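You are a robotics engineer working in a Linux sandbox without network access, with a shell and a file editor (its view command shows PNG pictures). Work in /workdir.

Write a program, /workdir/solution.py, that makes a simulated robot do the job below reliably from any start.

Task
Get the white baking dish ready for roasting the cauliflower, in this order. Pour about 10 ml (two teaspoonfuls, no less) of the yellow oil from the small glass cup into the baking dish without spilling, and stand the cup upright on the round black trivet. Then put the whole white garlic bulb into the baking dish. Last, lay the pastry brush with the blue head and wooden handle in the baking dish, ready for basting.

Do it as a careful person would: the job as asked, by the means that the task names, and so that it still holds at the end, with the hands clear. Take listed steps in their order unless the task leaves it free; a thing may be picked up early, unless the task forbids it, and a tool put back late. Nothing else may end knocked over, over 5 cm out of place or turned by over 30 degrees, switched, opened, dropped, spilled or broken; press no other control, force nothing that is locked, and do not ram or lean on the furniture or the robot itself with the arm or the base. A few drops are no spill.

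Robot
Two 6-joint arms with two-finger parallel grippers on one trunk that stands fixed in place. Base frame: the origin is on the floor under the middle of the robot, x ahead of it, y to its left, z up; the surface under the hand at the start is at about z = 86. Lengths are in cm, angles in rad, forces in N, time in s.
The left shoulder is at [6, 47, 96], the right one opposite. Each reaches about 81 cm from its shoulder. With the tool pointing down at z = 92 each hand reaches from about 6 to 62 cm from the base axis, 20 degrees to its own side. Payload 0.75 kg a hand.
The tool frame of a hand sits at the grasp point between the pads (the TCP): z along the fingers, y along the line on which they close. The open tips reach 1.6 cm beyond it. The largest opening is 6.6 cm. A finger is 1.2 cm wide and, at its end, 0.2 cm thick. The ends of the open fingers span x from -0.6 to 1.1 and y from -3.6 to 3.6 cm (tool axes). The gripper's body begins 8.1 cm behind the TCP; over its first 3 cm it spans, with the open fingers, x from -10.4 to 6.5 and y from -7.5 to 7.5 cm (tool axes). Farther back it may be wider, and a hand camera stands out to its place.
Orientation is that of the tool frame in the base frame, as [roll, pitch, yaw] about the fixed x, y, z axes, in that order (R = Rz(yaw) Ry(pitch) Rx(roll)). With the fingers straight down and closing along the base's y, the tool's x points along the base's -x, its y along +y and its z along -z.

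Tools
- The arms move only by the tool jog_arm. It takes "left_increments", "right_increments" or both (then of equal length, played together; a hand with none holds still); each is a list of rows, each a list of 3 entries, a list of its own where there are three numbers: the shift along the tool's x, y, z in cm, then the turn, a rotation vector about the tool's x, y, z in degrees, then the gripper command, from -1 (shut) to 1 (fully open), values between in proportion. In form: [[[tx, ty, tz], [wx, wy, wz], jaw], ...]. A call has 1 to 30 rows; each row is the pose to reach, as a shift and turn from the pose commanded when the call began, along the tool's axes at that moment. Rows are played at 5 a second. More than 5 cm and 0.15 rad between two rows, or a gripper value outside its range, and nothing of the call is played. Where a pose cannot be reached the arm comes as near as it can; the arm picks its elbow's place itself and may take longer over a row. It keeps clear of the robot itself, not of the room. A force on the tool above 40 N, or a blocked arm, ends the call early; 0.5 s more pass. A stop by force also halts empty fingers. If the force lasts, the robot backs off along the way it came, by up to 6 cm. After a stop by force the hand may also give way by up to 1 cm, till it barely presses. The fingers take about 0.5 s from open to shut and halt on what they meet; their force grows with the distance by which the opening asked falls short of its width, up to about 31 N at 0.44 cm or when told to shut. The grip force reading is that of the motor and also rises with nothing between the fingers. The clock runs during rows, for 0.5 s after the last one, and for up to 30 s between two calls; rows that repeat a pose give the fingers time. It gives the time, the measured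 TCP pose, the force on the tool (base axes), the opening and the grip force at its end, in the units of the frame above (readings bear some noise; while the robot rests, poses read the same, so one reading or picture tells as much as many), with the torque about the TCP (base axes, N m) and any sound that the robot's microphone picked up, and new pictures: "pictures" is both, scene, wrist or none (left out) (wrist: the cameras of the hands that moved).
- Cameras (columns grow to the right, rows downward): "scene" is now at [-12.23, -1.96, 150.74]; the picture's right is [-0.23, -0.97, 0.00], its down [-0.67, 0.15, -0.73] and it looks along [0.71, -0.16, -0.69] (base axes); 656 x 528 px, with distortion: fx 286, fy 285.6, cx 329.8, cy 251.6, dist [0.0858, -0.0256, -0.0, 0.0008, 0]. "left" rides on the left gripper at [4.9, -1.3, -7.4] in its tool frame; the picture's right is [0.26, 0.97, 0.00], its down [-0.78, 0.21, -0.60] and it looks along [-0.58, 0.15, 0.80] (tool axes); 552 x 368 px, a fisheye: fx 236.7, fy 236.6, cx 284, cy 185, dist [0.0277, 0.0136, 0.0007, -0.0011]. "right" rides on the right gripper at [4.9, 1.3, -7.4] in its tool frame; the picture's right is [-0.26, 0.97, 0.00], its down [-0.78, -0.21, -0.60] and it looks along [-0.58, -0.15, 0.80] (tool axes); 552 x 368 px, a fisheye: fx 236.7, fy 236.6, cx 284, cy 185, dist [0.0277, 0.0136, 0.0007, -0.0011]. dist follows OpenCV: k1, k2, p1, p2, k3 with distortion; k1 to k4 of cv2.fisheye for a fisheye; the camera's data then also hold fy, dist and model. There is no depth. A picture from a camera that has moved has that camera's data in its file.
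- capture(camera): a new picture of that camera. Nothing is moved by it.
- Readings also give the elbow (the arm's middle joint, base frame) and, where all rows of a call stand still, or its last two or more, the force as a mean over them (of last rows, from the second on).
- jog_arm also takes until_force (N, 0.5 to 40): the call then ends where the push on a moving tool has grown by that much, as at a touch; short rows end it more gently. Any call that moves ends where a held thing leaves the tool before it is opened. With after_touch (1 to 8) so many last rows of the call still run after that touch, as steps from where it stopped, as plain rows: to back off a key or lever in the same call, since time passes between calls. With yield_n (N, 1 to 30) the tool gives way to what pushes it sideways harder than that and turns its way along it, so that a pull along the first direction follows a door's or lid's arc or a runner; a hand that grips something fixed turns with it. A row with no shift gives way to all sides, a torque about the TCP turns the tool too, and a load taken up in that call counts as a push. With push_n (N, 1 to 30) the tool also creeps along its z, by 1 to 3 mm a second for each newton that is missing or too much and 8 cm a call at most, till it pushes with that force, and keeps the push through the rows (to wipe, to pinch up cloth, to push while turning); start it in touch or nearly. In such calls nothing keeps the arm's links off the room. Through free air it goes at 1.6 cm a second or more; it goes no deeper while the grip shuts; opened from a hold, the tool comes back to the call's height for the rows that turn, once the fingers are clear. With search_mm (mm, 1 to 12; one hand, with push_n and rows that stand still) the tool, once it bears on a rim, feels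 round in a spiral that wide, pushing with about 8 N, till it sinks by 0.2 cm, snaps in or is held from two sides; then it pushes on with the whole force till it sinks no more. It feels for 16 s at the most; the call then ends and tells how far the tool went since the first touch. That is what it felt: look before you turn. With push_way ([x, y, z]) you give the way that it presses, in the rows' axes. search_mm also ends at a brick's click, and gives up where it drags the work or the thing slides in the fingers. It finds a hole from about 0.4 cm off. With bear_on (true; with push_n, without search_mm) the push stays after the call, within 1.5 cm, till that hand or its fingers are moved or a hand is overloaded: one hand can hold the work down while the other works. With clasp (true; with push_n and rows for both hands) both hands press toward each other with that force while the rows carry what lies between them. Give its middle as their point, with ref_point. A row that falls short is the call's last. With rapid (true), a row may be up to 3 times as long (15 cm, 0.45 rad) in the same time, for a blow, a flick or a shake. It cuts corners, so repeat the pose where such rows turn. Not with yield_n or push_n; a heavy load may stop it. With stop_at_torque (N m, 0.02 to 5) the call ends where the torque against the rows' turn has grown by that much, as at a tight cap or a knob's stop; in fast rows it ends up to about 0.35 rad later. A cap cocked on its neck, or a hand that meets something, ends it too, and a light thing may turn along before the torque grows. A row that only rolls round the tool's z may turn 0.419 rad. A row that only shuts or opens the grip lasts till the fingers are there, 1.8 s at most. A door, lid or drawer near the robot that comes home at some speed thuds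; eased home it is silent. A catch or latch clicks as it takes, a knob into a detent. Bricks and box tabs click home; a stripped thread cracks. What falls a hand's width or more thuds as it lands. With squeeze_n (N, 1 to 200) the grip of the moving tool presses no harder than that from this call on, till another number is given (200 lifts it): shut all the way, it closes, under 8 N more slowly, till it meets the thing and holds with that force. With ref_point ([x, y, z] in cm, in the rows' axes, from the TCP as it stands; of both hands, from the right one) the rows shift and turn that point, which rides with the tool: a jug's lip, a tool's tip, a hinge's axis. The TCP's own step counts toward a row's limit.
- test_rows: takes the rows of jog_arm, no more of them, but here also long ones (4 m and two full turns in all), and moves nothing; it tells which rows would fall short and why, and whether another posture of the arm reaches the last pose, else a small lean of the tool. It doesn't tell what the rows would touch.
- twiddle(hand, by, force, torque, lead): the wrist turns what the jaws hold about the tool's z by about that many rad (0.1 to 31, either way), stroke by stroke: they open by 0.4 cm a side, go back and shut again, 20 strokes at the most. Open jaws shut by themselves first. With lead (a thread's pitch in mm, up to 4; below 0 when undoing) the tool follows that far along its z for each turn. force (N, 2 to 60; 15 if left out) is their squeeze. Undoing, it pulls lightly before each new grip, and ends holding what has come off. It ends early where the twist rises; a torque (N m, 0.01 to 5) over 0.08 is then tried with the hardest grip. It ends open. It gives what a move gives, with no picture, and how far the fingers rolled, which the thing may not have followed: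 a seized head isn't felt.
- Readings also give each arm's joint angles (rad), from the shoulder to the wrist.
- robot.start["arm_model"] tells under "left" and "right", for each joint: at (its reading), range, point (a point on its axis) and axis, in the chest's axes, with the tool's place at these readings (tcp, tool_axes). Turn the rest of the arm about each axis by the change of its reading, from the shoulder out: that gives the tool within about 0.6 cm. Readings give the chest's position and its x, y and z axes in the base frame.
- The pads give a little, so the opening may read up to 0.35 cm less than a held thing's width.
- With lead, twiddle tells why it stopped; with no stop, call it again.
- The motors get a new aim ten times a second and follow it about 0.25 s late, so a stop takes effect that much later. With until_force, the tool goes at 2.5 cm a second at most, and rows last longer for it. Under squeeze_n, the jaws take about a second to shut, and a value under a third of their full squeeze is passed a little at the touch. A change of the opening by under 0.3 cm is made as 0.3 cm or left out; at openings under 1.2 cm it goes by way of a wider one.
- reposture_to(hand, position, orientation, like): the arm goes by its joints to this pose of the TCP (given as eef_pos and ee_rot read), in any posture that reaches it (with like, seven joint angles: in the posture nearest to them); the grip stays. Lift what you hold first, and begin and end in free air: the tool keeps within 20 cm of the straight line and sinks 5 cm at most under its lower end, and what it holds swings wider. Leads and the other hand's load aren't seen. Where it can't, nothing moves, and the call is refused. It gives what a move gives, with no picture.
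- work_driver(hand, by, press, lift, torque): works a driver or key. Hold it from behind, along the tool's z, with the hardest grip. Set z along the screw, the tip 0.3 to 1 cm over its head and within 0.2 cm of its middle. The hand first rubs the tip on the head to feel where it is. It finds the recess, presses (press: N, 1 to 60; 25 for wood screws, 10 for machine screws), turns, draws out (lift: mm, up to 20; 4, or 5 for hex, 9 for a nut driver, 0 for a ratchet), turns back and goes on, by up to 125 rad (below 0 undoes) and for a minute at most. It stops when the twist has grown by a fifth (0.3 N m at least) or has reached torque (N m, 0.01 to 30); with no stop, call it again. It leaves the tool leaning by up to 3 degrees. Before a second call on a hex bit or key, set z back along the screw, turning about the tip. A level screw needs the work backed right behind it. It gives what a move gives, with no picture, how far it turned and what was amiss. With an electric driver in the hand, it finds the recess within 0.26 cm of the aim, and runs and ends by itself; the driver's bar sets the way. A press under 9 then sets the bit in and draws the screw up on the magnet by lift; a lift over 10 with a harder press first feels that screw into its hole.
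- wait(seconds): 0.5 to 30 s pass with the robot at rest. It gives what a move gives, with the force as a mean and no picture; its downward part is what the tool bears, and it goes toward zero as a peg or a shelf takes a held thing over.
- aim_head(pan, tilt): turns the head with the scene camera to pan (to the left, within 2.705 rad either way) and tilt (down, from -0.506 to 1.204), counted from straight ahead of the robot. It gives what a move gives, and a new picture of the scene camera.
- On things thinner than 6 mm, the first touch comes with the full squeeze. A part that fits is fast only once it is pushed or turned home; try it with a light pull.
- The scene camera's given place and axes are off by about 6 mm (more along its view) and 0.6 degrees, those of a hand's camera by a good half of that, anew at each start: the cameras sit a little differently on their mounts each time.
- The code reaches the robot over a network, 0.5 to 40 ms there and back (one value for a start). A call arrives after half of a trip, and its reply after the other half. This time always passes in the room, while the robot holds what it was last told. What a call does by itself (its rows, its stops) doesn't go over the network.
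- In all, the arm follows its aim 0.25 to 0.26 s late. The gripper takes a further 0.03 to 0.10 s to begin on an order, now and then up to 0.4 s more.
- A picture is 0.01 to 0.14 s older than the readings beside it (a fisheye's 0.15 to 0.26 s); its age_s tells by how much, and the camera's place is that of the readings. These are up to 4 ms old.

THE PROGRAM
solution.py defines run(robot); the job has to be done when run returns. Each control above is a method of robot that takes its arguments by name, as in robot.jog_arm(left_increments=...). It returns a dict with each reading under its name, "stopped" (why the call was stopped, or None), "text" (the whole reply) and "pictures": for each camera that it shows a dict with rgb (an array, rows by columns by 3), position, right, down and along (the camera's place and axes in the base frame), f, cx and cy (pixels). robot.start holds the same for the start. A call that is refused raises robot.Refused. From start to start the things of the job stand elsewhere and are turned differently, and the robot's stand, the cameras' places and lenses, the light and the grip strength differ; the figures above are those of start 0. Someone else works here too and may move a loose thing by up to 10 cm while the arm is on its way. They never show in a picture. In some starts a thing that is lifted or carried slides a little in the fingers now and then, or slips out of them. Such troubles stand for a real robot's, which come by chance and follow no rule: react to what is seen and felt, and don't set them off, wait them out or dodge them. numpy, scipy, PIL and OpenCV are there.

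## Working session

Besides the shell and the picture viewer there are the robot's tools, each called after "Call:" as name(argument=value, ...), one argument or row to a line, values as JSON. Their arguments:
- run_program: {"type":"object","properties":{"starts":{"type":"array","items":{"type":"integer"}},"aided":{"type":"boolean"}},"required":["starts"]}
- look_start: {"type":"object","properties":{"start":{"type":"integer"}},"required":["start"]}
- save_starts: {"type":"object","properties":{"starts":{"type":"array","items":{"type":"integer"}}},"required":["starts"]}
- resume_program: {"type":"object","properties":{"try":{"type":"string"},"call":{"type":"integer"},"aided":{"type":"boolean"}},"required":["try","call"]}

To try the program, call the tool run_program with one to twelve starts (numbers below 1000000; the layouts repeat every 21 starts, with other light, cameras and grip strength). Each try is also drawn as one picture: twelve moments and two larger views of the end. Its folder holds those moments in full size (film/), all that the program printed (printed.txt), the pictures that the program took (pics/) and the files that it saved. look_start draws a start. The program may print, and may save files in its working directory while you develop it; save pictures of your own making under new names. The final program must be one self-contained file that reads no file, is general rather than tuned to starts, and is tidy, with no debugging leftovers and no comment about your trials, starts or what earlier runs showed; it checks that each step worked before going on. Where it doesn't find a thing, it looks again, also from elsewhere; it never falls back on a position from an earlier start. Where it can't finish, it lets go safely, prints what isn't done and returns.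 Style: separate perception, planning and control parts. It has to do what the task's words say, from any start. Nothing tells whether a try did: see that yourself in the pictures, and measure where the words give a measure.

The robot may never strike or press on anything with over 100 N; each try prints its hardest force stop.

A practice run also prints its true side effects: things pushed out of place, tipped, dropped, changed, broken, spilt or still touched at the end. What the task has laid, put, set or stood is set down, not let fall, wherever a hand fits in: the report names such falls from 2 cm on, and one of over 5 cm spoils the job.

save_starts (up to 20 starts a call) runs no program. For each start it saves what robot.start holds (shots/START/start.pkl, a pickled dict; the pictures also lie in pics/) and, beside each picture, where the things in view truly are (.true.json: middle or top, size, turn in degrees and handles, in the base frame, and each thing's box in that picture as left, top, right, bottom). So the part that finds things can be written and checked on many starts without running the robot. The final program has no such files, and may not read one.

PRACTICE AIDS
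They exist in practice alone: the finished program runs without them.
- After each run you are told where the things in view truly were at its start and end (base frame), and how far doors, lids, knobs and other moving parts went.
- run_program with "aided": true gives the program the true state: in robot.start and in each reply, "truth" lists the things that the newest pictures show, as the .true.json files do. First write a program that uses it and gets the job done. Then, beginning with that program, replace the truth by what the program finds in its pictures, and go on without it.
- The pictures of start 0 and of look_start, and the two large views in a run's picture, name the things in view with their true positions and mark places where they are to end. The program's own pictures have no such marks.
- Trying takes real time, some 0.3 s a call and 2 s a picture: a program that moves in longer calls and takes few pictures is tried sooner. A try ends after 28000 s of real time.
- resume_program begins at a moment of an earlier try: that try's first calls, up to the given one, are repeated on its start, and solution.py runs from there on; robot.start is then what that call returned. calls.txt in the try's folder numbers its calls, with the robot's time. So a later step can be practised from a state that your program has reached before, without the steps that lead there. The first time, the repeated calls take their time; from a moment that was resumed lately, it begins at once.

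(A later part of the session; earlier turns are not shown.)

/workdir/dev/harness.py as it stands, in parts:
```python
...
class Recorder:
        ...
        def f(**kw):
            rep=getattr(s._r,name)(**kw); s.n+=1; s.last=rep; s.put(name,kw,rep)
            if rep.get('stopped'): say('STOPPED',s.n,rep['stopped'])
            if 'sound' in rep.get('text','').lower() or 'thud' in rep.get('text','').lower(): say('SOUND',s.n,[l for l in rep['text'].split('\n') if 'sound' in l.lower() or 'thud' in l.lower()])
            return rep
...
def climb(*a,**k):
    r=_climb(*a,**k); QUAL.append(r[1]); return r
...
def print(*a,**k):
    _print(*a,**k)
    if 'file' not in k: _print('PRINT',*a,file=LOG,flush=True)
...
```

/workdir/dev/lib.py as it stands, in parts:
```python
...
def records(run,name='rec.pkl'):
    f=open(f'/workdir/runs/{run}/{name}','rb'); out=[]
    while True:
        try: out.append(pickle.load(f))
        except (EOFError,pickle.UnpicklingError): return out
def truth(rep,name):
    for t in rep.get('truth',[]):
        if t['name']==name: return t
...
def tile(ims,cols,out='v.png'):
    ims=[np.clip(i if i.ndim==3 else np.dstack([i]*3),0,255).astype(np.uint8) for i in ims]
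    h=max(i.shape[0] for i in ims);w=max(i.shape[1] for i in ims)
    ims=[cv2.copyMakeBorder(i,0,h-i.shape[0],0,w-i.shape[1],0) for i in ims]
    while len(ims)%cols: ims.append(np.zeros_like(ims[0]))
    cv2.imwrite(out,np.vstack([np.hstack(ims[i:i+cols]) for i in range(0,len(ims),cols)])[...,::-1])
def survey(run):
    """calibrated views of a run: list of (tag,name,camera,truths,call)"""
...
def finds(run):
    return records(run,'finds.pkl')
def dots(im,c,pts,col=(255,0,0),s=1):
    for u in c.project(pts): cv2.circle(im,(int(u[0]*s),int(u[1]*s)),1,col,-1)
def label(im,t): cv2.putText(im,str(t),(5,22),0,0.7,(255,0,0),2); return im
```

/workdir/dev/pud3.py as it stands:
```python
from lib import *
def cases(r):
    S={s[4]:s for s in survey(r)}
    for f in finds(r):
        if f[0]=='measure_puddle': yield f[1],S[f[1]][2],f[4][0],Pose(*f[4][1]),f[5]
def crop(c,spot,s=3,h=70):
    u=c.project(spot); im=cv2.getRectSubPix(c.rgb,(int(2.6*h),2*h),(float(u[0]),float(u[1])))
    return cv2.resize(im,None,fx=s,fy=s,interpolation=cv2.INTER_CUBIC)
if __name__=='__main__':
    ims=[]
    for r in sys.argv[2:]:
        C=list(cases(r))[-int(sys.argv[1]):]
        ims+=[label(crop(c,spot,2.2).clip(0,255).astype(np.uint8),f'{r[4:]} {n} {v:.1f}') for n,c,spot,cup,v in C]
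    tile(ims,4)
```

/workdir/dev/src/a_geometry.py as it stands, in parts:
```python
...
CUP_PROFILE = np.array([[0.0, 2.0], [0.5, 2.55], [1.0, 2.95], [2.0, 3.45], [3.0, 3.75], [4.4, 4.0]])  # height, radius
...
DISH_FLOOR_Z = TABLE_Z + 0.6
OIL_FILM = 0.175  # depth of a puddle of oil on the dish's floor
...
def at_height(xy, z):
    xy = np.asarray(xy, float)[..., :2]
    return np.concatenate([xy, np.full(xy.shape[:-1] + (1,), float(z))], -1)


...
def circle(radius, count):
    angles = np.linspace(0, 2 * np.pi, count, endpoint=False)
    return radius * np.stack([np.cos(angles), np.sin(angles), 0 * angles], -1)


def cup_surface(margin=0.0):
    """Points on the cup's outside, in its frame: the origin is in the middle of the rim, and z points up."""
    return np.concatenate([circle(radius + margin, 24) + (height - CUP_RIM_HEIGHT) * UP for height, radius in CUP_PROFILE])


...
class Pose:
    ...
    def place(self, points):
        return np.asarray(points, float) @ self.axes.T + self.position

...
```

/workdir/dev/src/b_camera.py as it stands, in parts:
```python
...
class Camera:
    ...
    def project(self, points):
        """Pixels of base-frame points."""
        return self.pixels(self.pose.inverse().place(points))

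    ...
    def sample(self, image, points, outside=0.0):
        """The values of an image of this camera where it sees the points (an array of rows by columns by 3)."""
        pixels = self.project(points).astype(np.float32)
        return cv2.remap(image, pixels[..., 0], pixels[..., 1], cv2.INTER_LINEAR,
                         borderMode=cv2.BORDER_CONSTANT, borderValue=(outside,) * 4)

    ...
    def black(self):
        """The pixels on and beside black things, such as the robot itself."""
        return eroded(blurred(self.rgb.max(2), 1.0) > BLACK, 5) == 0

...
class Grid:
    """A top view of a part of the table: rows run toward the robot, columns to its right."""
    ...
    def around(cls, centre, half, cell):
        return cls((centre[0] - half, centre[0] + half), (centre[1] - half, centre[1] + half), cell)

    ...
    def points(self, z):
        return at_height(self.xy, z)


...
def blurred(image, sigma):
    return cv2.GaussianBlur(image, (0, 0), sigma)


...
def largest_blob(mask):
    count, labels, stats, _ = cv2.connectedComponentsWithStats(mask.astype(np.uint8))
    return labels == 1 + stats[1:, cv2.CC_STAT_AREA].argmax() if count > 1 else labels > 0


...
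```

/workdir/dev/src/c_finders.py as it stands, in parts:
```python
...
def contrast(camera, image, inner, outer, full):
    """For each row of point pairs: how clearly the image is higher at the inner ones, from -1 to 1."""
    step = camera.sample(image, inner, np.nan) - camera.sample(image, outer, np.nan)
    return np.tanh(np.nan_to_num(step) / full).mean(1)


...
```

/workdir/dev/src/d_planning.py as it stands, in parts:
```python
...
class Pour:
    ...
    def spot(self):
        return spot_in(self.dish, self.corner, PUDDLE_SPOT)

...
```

View /workdir/dev/v.png

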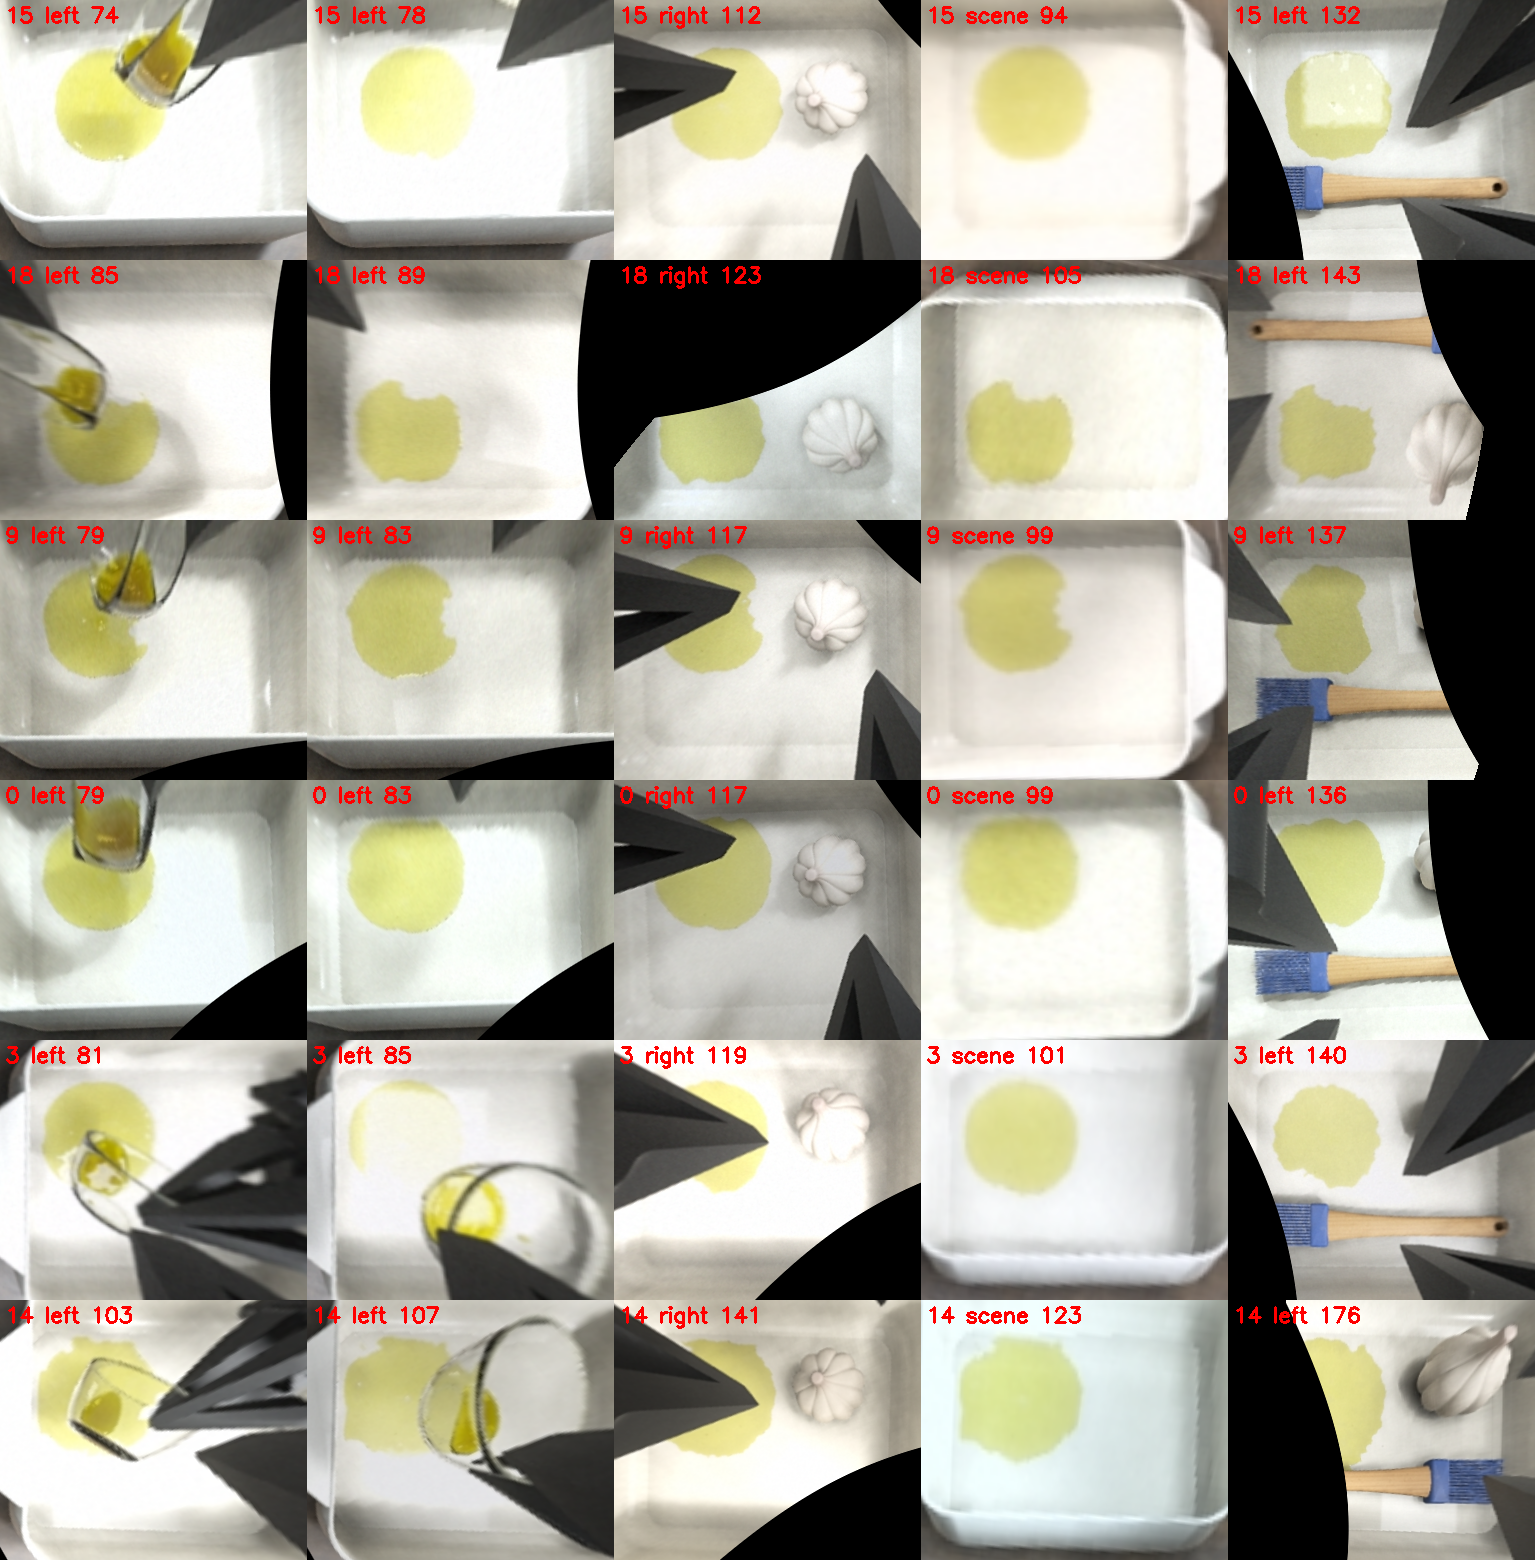

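```bash
cd /workdir/dev && cat > pud5.py <<'E'
from lib import *
def low(t):
    a=math.radians(t['tilt']); return t['centre'][2]+min((h-2.2)*math.cos(a)-r*math.sin(a) for h,r in CUP_PROFILE)-DISH_FLOOR_Z
def area(c,spot):
    g=Grid.around(spot,8,0.1); y=(1-c.rgb[...,2]/(c.rgb[...,:2].mean(2)+1)).astype(np.float32)
    m=c.sample(y,g.points(DISH_FLOOR_Z+0.1)); r=np.hypot(*(g.xy-spot[:2]).transpose(2,0,1))
    inn=np.percentile(m[r<2.5],60); out=np.percentile(m[(r>5.5)&(r<6.5)],35)
    b=largest_blob((m>(inn+out)/2)&(r<7.5))
    return b.sum()*0.01,inn,out
for r in sys.argv[1:]:
    S=survey(r); F=[f for f in finds(r) if f[0]=='measure_puddle']; P=[f[1] for f in F]; spot=F[0][4][0]
    if r==sys.argv[1]: print(S[-1][3]['glass oil cup'])
    print(r,'low',[(s[3]['glass oil cup']['tilt'],round(low(s[3]['glass oil cup']),1)) for s in S if s[4] in P][1::2])
    print('   circle',round(F[-2][5]/OIL_FILM,1),round(F[-1][5]/OIL_FILM,1),[(s[1],s[4],np.round(area(s[2],spot),2).tolist()) for s in S if s[4]==P[-1] or s[4]>P[-1] and s[1]=='scene' and ('locate' in s[0] or 'stand' in s[0])])
E
python pud5.py 026_start15 026_start18 026_start9 026_start0 026_start3 026_start14
```

```text
{'name': 'glass oil cup', 'centre': [33.7, -43.3, 90.0], 'size': [8.0, 8.0, 4.4], 'yaw': 37.0, 'tilt': 0, 'foot_top_z': [87.8, 92.2]}
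026_start15 low [(29, np.float64(1.6)), (35, np.float64(1.9)), (41, np.float64(1.8)), (47, np.float64(1.9)), (53, np.float64(1.8)), (3, np.float64(6.8))]
   circle 71.2 73.6 [('left', 78, [67.62, 0.35, 0.01]), ('scene', 80, [107.31, 0.05, 0.07]), ('scene', 84, [71.43, 0.39, 0.07]), ('scene', 94, [70.89, 0.42, 0.08]), ('scene', 114, [69.8, 0.41, 0.08])]
026_start18 low [(23, np.float64(1.4)), (28, np.float64(1.3)), (34, np.float64(1.3)), (39, np.float64(1.2)), (46, np.float64(1.2)), (51, np.float64(1.1)), (57, np.float64(1.2)), (63, np.float64(1.1)), (12, np.float64(6.7))]
   circle 70.3 65.3 [('left', 89, [58.47, 0.42, 0.05]), ('scene', 91, [50.5, 0.39, 0.07]), ('scene', 95, [60.99, 0.38, 0.0]), ('scene', 105, [59.93, 0.41, 0.06]), ('scene', 125, [57.23, 0.4, 0.06])]
026_start9 low [(24, np.float64(1.5)), (30, np.float64(1.2)), (36, np.float64(1.1)), (42, np.float64(1.3)), (48, np.float64(1.2)), (54, np.float64(1.1)), (57, np.float64(1.1))]
   circle 68.8 72.7 [('left', 83, [66.1, 0.44, 0.05]), ('scene', 85, [63.03, 0.41, 0.06]), ('scene', 89, [68.98, 0.41, 0.04]), ('scene', 99, [68.94, 0.43, 0.06]), ('scene', 119, [68.25, 0.42, 0.06])]
026_start0 low [(22, np.float64(1.8)), (27, np.float64(1.7)), (34, np.float64(1.7)), (39, np.float64(1.5)), (45, np.float64(1.5)), (50, np.float64(1.4)), (55, np.float64(1.4))]
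   circle 70.1 77.6 [('left', 83, [77.2, 0.37, 0.02]), ('scene', 85, [69.41, 0.41, 0.05]), ('scene', 89, [75.95, 0.41, 0.03]), ('scene', 99, [75.77, 0.42, 0.04]), ('scene', 119, [74.85, 0.41, 0.04])]
026_start3 low [(27, np.float64(1.7)), (33, np.float64(1.2)), (39, np.float64(1.4)), (45, np.float64(1.4)), (52, np.float64(1.3)), (58, np.float64(1.3)), (63, np.float64(1.3)), (1, np.float64(6.9))]
   circle 71.3 72.5 [('left', 85, [82.01, 0.07, 0.01]), ('scene', 87, [100.3, -0.05, -0.02]), ('scene', 91, [69.25, 0.35, -0.01]), ('scene', 101, [69.27, 0.35, -0.0]), ('scene', 121, [64.94, 0.33, -0.0])]
026_start14 low [(31, np.float64(1.7)), (36, np.float64(1.6)), (42, np.float64(1.6)), (48, np.float64(1.5)), (53, np.float64(1.5)), (59, np.float64(1.7)), (13, np.float64(6.9)), (63, np.float64(1.8)), (14, np.float64(6.9)), (67, np.float64(1.7)), (17, np.float64(6.7))]
   circle 78.7 74.8 [('left', 107, [98.93, 0.36, 0.04]), ('scene', 109, [46.72, 0.33, -0.05]), ('scene', 113, [82.59, 0.31, -0.02]), ('scene', 123, [82.76, 0.33, -0.02]), ('scene', 143, [81.54, 0.33, -0.02]), ('scene', 155, [81.38, 0.33, -0.02]), ('scene', 169, [81.37, 0.33, -0.02])]
```

```bash
cd /workdir/dev && cat > pud6.py <<'E'
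from lib import *
from pud3 import cases
def measure2(camera, spot, cup, dbg=None):
    hidden = camera.black.astype(np.uint8)
    cv2.fillConvexPoly(hidden, cv2.convexHull(camera.project(cup.place(cup_surface(0.5))).astype(np.int32)), 1)
    yellow = blurred(1 - camera.rgb[..., 2] / (camera.rgb[..., :2].mean(2) + 1), 0.7)
    yellow = np.where(hidden, np.nan, yellow).astype(np.float32)
    ring, surface = circle(1.0, 72), DISH_FLOOR_Z + OIL_FILM / 2
    around = camera.sample(yellow, (at_height(spot, surface) + 5 * ring)[None], np.nan)
    if np.isfinite(around).mean() < 0.3:
        return None
    yellow = np.clip(yellow - np.clip(np.nanpercentile(around, 20), -0.1, 0.1), 0.03, 0.3)
    def score(circles):
        middles, radii = at_height(circles[:, None], surface), circles[:, 2, None, None]
        return contrast(camera, yellow, middles + ring * (radii - 0.3), middles + ring * (radii + 0.3), 0.2)
    circles = np.array([[*(spot[:2] + shift), radius] for shift in product(np.arange(-2, 2.1, 0.25), repeat=2)
                        for radius in np.arange(1.0, 7.0, 0.2)])
    (*middle, radius), quality = climb(score, circles[score(circles).argmax()], [0.12, 0.12, 0.1])
    if quality<0.2: return 0,0,0,quality
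    radii=np.arange(0.5*radius,radius+1.5,0.04)
    rays=camera.sample(yellow, at_height(middle,surface)+ring[:,None]*radii[:,None], np.nan)
    steps=np.nan_to_num(rays[:,:-8]-rays[:,8:])
    clear=steps.max(1)>0.08
    edges=radii[4+steps.argmax(1)]
    if dbg is not None: dbg.append(at_height(middle,surface)+ring[clear]*edges[clear,None])
    return math.pi*radius**2,math.pi*np.mean(edges[clear]**2),math.pi*np.median(edges[clear])**2,quality
ims=[]
for r in sys.argv[1:]:
    print(r)
    C=list(cases(r))
    for n,c,spot,cup,v in C[4:]:
        d=[]; m=measure2(c,spot,cup,d); print('  ',n,round(v/OIL_FILM,1),m and np.round(m,2))
        if d and n in [x[0] for x in C[-2:]] or 'start14' in r and n>79:
            im=cv2.resize(c.rgb.clip(0,255).astype(np.uint8),None,fx=2,fy=2,interpolation=cv2.INTER_CUBIC); dots(im,c,d[0],s=2); u=c.project(spot).astype(int)*2
            ims.append(label(im[max(u[1]-110,0):u[1]+110,u[0]-150:u[0]+150].copy(),f'{r[9:]} {n} {m[1]:.0f}'))
tile(ims,5)
E
python pud6.py 026_start15 026_start18 026_start9 026_start0 026_start3 026_start14
```

```text
026_start15
   62 0.0 [0. 0. 0. 0.]
   64 0.0 [0. 0. 0. 0.]
   66 1.5 [1.18 1.08 0.94 0.46]
   68 8.9 [9.28 9.24 9.07 0.56]
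   70 34.6 [35.39 34.7  34.59  0.56]
   72 54.1 [55.42 55.05 54.89  0.59]
   74 71.2 [72.19 71.65 72.29  0.61]
   78 73.6 [70.88 71.38 71.63  0.64]
026_start18
   61 0.0 [0.   0.   0.   0.03]
   63 0.0 [0.   0.   0.   0.06]
   65 0.0 [0.   0.   0.   0.11]
   67 0.0 [0.   0.   0.   0.09]
   69 0.0 [0.   0.   0.   0.08]
   71 0.0 [0.   0.   0.   0.05]
   73 1.5 [1.18 0.69 0.68 0.44]
   75 7.2 [7.86 7.71 7.55 0.67]
   77 24.5 [25.52 24.91 24.37  0.6 ]
   79 35.8 [35.78 33.32 34.78  0.53]
   81 49.5 [50.58 47.22 49.42  0.52]
   83 64.8 [65.22 60.22 64.13  0.53]
   85 70.3 [71.63 63.72 69.62  0.52]
   89 65.3 [64.5  59.26 63.78  0.63]
026_start9
   61 0.0 [0.   0.   0.   0.09]
   63 0.0 [0.   0.   0.   0.08]
   65 0.0 [0.   0.   0.   0.08]
   67 0.0 [0.   0.   0.   0.08]
   69 3.0 [3.3  3.1  3.09 0.85]
   71 8.5 [9.15 9.18 9.44 0.75]
   73 35.7 [34.6  31.76 32.97  0.57]
   75 55.3 [50.9  50.68 50.08  0.58]
   77 64.6 [65.4  60.57 64.22  0.57]
   79 68.8 [68.48 63.17 69.23  0.55]
   83 72.7 [72.57 67.01 72.48  0.69]
026_start0
   61 0.0 [0.   0.   0.   0.01]
   63 0.0 [0.   0.   0.   0.01]
   65 0.0 [0.   0.   0.   0.01]
   67 0.0 [0.   0.   0.   0.01]
   69 0.0 [1.18 0.69 0.68 0.26]
   71 5.4 [4.48 4.52 4.2  0.48]
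   73 25.7 [27.34 26.41 25.97  0.55]
   75 37.4 [37.53 37.02 36.49  0.55]
   77 60.4 [60.82 59.98 59.72  0.57]
   79 70.1 [71.44 71.29 70.71  0.59]
   83 77.6 [75.81 76.64 77.8   0.77]
026_start3
   61 0.0 [0.   0.   0.   0.02]
   63 0.0 [0.   0.   0.   0.04]
   65 0.0 [0.   0.   0.   0.05]
   67 0.0 [0.   0.   0.   0.05]
   69 0.0 [0.   0.   0.   0.16]
   71 10.5 [9.9  9.52 9.16 0.44]
   73 28.0 [29.95 28.64 28.72  0.49]
   75 49.9 [48.24 47.34 46.31  0.51]
   77 57.7 [55.75 54.33 54.01  0.52]
   79 59.4 [58.94 57.64 58.78  0.52]
   81 71.3 [69.58 69.79 69.79  0.55]
   85 72.5 [72.38 71.54 71.18  0.36]
026_start14
   61 0.0 [0.   0.   0.   0.02]
   63 0.0 [0.   0.   0.   0.01]
   65 0.0 [0.   0.   0.   0.03]
   67 0.0 [0.   0.   0.   0.15]
   69 2.4 [1.51 2.04 1.4  0.36]
   71 31.3 [30.93 30.33 29.97  0.43]
   73 45.8 [46.57 45.78 45.48  0.46]
   75 65.0 [67.2  65.74 66.26  0.55]
   77 73.0 [72.57 72.33 72.48  0.54]
   81 59.4 [59.79 60.36 60.3   0.5 ]
   85 45.0 [43.74 46.54 44.08  0.36]
   88 63.1 [62.39 63.85 62.72  0.52]
   90 67.8 [69.03 70.87 68.33  0.49]
   94 41.5 [69.4  70.14 71.48  0.42]
   98 39.0 [34.6  37.59 35.03  0.36]
   101 63.3 [60.65 63.31 61.84  0.44]
   103 78.7 [76.98 78.65 78.38  0.41]
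   107 74.8 [74.47 76.42 75.87  0.39]
```

View /workdir/dev/v.png

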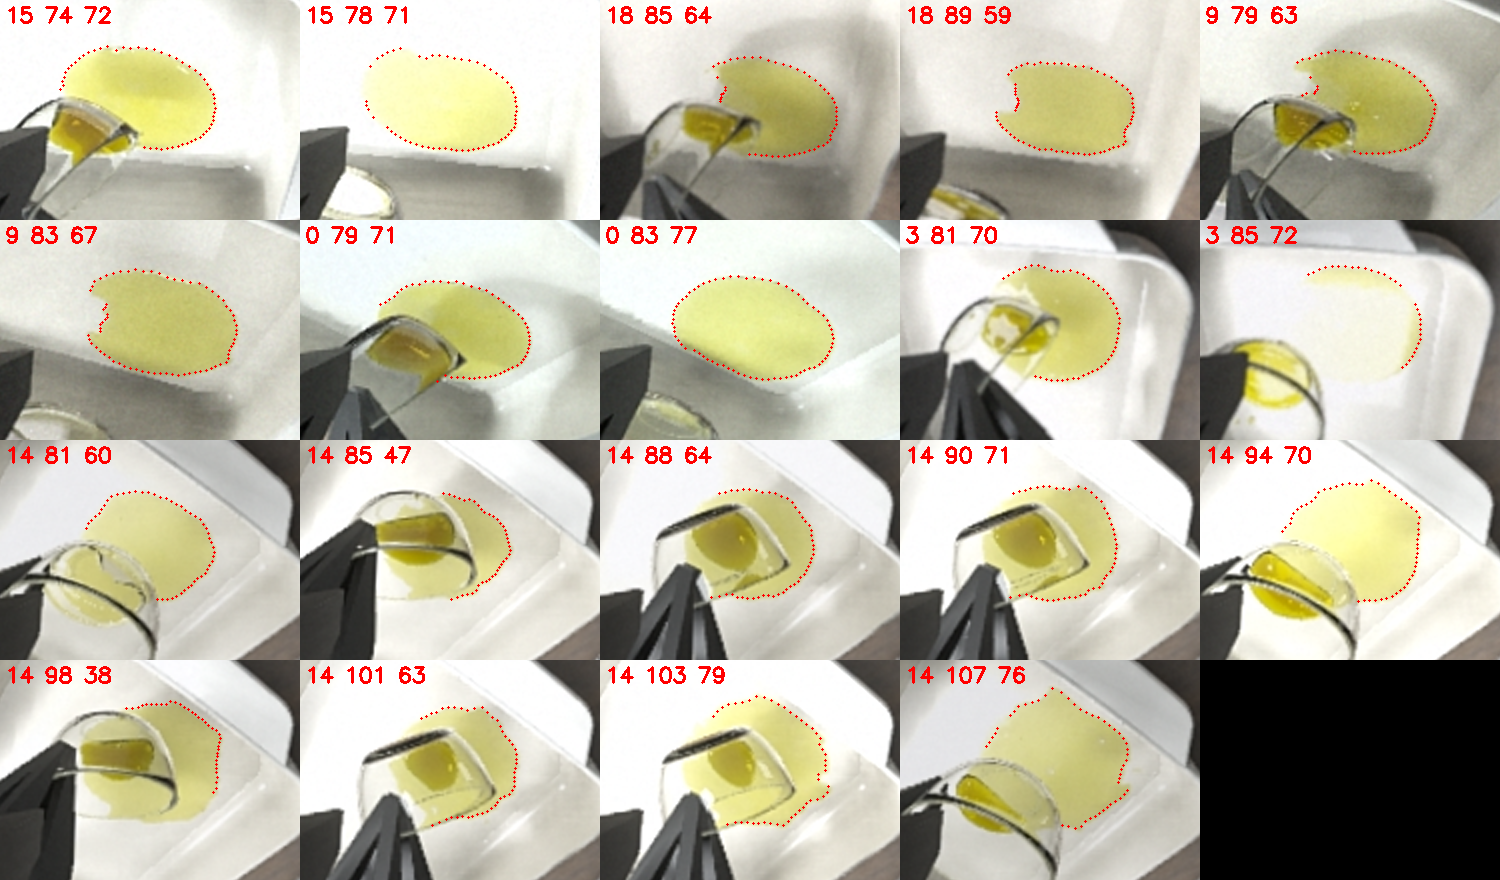

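```bash
cd /workdir/dev && cat lay.py tp.py && python tp.py; python - <<'E'
from lib import *
R=records('026_start9'); last=None
for n,name,tag,kw,rep in R:
    t=truth(rep,'baking dish')
    if t and (t['centre'],t['yaw'])!=last: last=(t['centre'],t['yaw']); print(n,tag,last)
E
```

```text
from lib import *
def layout(s):
    T={}
    for f in glob.glob(f'/workdir/shots/{s}/pics/*.true.json'):
        for t in json.load(open(f))['things']: T[t['name']]=t
    st=pickle.load(open(f'/workdir/shots/{s}/start.pkl','rb'))
    return T,{h:Kinematics(st,h) for h in ('right','left')}
from lay import *
for s in range(21):
    T,K=layout(s); k=K['right']; t0=time.time()
    rim=at_height(T['glass oil cup']['centre'],90.3); rim+=0.5*heading(bearing(rim-k.shoulder)); d=T['baking dish']; dish=lying_at(d['centre'],d['yaw'])
    tool,cup=plan_pinch(k,rim); q=k.posture(tool); held=tool.inverse()@cup
    lean=math.degrees(math.asin(np.dot(tool.axes[:,2],cup.axes[:,0])))
    up=raised(tool.shifted(-2.6*heading(bearing(rim-k.shoulder))),7.5)
    p=plan_pour(K,k.posture(up),held,dish,list(product((1,-1),repeat=2))); w=plan_watch(K['left'],p,held)
    print(s,'d %.1f lean %.0f short %.1f q3 %.2f low %.1f'%(apart(rim,k.shoulder),lean,apart(cup.position,rim),q[2],tool.place(HAND_OUTLINE)[:,2][[4,12]].min()),'| dish %d'%d['yaw'],p.corner,'yaw %d tw %d'%(p.yaw,p.twist),'lip',np.array([p.lip_height(held,t) for t in (30,42,52,62,80)]),'q',k.posture(p.tool(held,52))[2:],'hid %.2f'%p.hidden_share(held,w.place(LEFT_EYE)),'eye',w.place(LEFT_EYE)-p.spot,'%.1fs'%(time.time()-t0))
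0 d 74.6 lean 50 short 0.6 q3 0.71 low 89.4 | dish -171 (1, 1) yaw 86 tw 20 lip [4.12 3.25 2.6  2.01 1.63] q [ 1.32  0.85  1.34 -0.8 ] hid 0.29 eye [-13.19  19.62  18.47] 0.4s
1 d 72.4 lean 46 short 0.6 q3 0.87 low 90.1 | dish -90 (1, 1) yaw 82 tw 0 lip [4.12 3.26 2.6  2.02 1.38] q [ 1.45  1.15  1.14 -0.95] hid 0.33 eye [-1.95 19.89 27.51] 0.4s
2 d 72.3 lean 44 short 0.6 q3 0.83 low 90.5 | dish -101 (1, 1) yaw 89 tw 0 lip [4.12 3.26 2.6  2.02 3.38] q [ 1.34  1.09  1.2  -0.9 ] hid 0.33 eye [-7.   19.63 21.58] 0.4s
3 d 71.3 lean 42 short 0.0 q3 0.84 low 90.8 | dish -86 (1, 1) yaw 70 tw 0 lip [4.12 3.26 2.6  2.02 1.38] q [ 1.3   1.1   0.95 -0.69] hid 0.33 eye [ 2.23 19.86 27.51] 0.4s
4 d 74.4 lean 50 short 0.6 q3 0.75 low 89.4 | dish -174 (1, 1) yaw 47 tw 20 lip [4.12 3.25 2.6  2.01 1.63] q [1.1  0.67 0.73 0.04] hid 0.33 eye [ 1.54 23.59 18.47] 0.5s
5 d 71.7 lean 44 short 0.0 q3 0.84 low 90.5 | dish 113 (-1, -1) yaw 84 tw 0 lip [4.12 3.26 2.6  2.02 1.38] q [ 1.33  1.1   1.15 -0.86] hid 0.29 eye [ 3.37 20.57 21.58] 0.5s
6 d 75.5 lean 50 short 1.3 q3 0.66 low 89.4 | dish 0 (-1, -1) yaw 87 tw 20 lip [4.12 3.25 2.6  2.01 1.63] q [ 1.34  0.86  1.34 -0.8 ] hid 0.29 eye [-13.06  19.7   18.47] 0.4s
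7 d 67.5 lean 28 short 0.0 q3 0.84 low 93.2 | dish 1 (-1, -1) yaw 66 tw 20 lip [4.12 3.25 2.6  2.01 1.37] q [ 1.42  0.67  1.45 -0.55] hid 0.29 eye [ 0.15 23.64 18.47] 0.1s
8 d 71.3 lean 42 short 0.0 q3 0.84 low 90.8 | dish 174 (1, 1) yaw 82 tw 20 lip [4.12 3.25 2.6  2.01 1.37] q [ 1.55  0.76  1.4  -0.85] hid 0.21 eye [ 0.35 23.64 18.47] 0.3s
9 d 75.7 lean 50 short 1.3 q3 0.63 low 89.4 | dish 173 (1, 1) yaw 78 tw 20 lip [4.12 3.25 2.6  2.01 1.63] q [ 1.76  0.87  1.27 -0.98] hid 0.21 eye [ 0.63 23.63 18.47] 0.4s
10 d 67.4 lean 28 short 0.0 q3 0.86 low 93.2 | dish -2 (-1, -1) yaw 76 tw 0 lip [4.12 3.26 2.6  2.02 3.19] q [ 1.11  0.88  1.31 -0.57] hid 0.29 eye [ 3.77 23.34 18.47] 0.2s
11 d 72.7 lean 46 short 0.6 q3 0.84 low 90.1 | dish -89 (-1, 1) yaw 59 tw 0 lip [4.12 3.26 2.6  2.62 3.99] q [ 1.16  1.1   0.71 -0.53] hid 0.38 eye [ 0.55 23.63 18.47] 0.9s
12 d 68.7 lean 32 short 0.0 q3 0.84 low 92.6 | dish 87 (-1, -1) yaw 64 tw 0 lip [4.12 3.26 2.6  2.02 1.38] q [ 1.1   0.93  1.16 -0.52] hid 0.46 eye [-3.8  22.01 30.74] 0.4s
13 d 73.6 lean 50 short 0.6 q3 0.83 low 89.4 | dish -90 (1, 1) yaw 85 tw 0 lip [4.12 3.26 2.6  2.02 1.38] q [ 1.28  1.19  1.11 -0.92] hid 0.29 eye [ 1.97 17.52 24.27] 0.5s
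14 d 76.1 lean 52 short 1.3 q3 0.63 low 89.1 | dish -90 (1, 1) yaw 92 tw 0 lip [4.12 3.26 2.6  2.02 1.38] q [ 1.15  1.14  1.36 -0.99] hid 0.33 eye [-2.85 17.4  24.27] 0.6s
15 d 66.8 lean 26 short 0.0 q3 0.85 low 93.6 | dish -179 (1, 1) yaw 83 tw 0 lip [4.12 3.26 2.6  2.02 3.12] q [ 1.18  0.82  1.54 -0.78] hid 0.25 eye [ 4.66 23.18 18.47] 0.2s
16 d 69.9 lean 36 short 0.0 q3 0.84 low 91.9 | dish -83 (1, 1) yaw 73 tw 0 lip [4.12 3.26 2.6  2.02 1.38] q [ 0.98  0.95  1.12 -0.49] hid 0.33 eye [ 1.66 19.92 27.51] 0.4s
17 d 68.9 lean 34 short 0.0 q3 0.88 low 92.2 | dish -107 (1, 1) yaw 72 tw 0 lip [4.12 3.26 2.6  2.02 2.62] q [ 1.13  0.95  1.15 -0.57] hid 0.33 eye [ 2.36 19.84 27.51] 0.3s
18 d 77.1 lean 54 short 1.4 q3 0.50 low 88.7 | dish 99 (1, -1) yaw 93 tw 20 lip [4.12 3.25 2.6  2.01 1.81] q [ 1.51  0.84  1.46 -1.08] hid 0.17 eye [-0.4  23.64 18.47] 0.5s
19 d 65.6 lean 24 short 0.0 q3 0.90 low 93.9 | dish 1 (-1, -1) yaw 62 tw 20 lip [4.12 3.25 2.6  2.01 1.37] q [ 1.27  0.64  1.56 -0.49] hid 0.29 eye [-0.61 26.79 20.93] 0.2s
20 d 69.1 lean 34 short 0.0 q3 0.86 low 92.2 | dish -167 (1, 1) yaw 73 tw 0 lip [4.12 3.26 2.6  2.02 3.43] q [ 1.21  0.96  1.19 -0.64] hid 0.29 eye [ 3.22 23.42 18.47] 0.3s
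0  ([36.2, -12.8, 88.7], 173.0)
135 lay_brush/lay_in_dish ([36.2, -12.6, 88.7], 174.0)
```

```bash
cd /workdir/dev && grep -h "find_trivet" ../runs/026_*/log.txt | cut -c1-110; cat > v1.py <<'E'
from lib import *
ims=[]
for r in sys.argv[2:]:
    S=survey(r)
    sel=[s for s in S if s[0]==sys.argv[1]+'/lay_in_dish'][-3:]
    for tag,name,c,T,n in sel: ims.append(label(c.rgb.clip(0,255).astype(np.uint8),f'{r[9:]} {name} {n}'))
tile(ims,3)
E
python v1.py lay_brush 026_start15 026_start18 026_start9 026_start3
```

```text
    find_trivet s [ 34.75 -48.75  87.8 ] q0.00 0.0s | true ([35.0, -48.8, 86.9], 35.0, 0) 
    find_trivet w None q0.00 0.0s | true ([35.0, -48.8, 86.9], 35.0, 0) 
    find_trivet s [ 34.75 -48.5   87.8 ] q0.00 0.0s | true ([35.0, -48.8, 86.9], 35.0, 0) 
    find_trivet s [ 56.75 -42.25  87.8 ] q0.00 0.0s | true ([55.8, -42.8, 86.9], 82.0, 0) 
    find_trivet w None q0.00 0.0s | true ([55.8, -42.8, 86.9], 82.0, 0) 
    find_trivet s [ 55.5 -42.   87.8] q0.00 0.0s | true ([55.8, -42.8, 86.9], 82.0, 0) 
    find_trivet s [ 32.75 -43.5   87.8 ] q0.00 0.0s | true ([32.9, -43.5, 86.9], -135.0, 0) 
    find_trivet w None q0.00 0.0s | true ([32.9, -43.5, 86.9], -135.0, 0) 
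    find_trivet s [ 32.  -43.   87.8] q0.00 0.0s | true ([32.9, -43.5, 86.9], -135.0, 0) 
    find_trivet s [ 60.25 -41.75  87.8 ] q0.00 0.0s | true ([59.8, -42.4, 86.9], -84.0, 0) 
    find_trivet w None q0.00 0.0s | true ([59.8, -42.4, 86.9], -84.0, 0) 
    find_trivet s [ 59.25 -41.25  87.8 ] q0.00 0.0s | true ([59.8, -42.4, 86.9], -84.0, 0) 
    find_trivet s [ 54.75 -42.75  87.8 ] q0.00 0.0s | true ([54.7, -42.9, 86.9], -177.0, 0) 
    find_trivet w None q0.00 0.0s | true ([54.7, -42.9, 86.9], -177.0, 0) 
    find_trivet s [ 54.75 -42.5   87.8 ] q0.00 0.0s | true ([54.7, -42.9, 86.9], -177.0, 0) 
    find_trivet s [ 40.5  -51.25  87.8 ] q0.00 0.0s | true ([41.0, -50.5, 86.9], -9.0, 0) 
    find_trivet w None q0.00 0.0s | true ([41.0, -50.5, 86.9], -9.0, 0) 
    find_trivet s [ 40.  -50.5  87.8] q0.00 0.0s | true ([41.0, -50.5, 86.9], -9.0, 0) 
```

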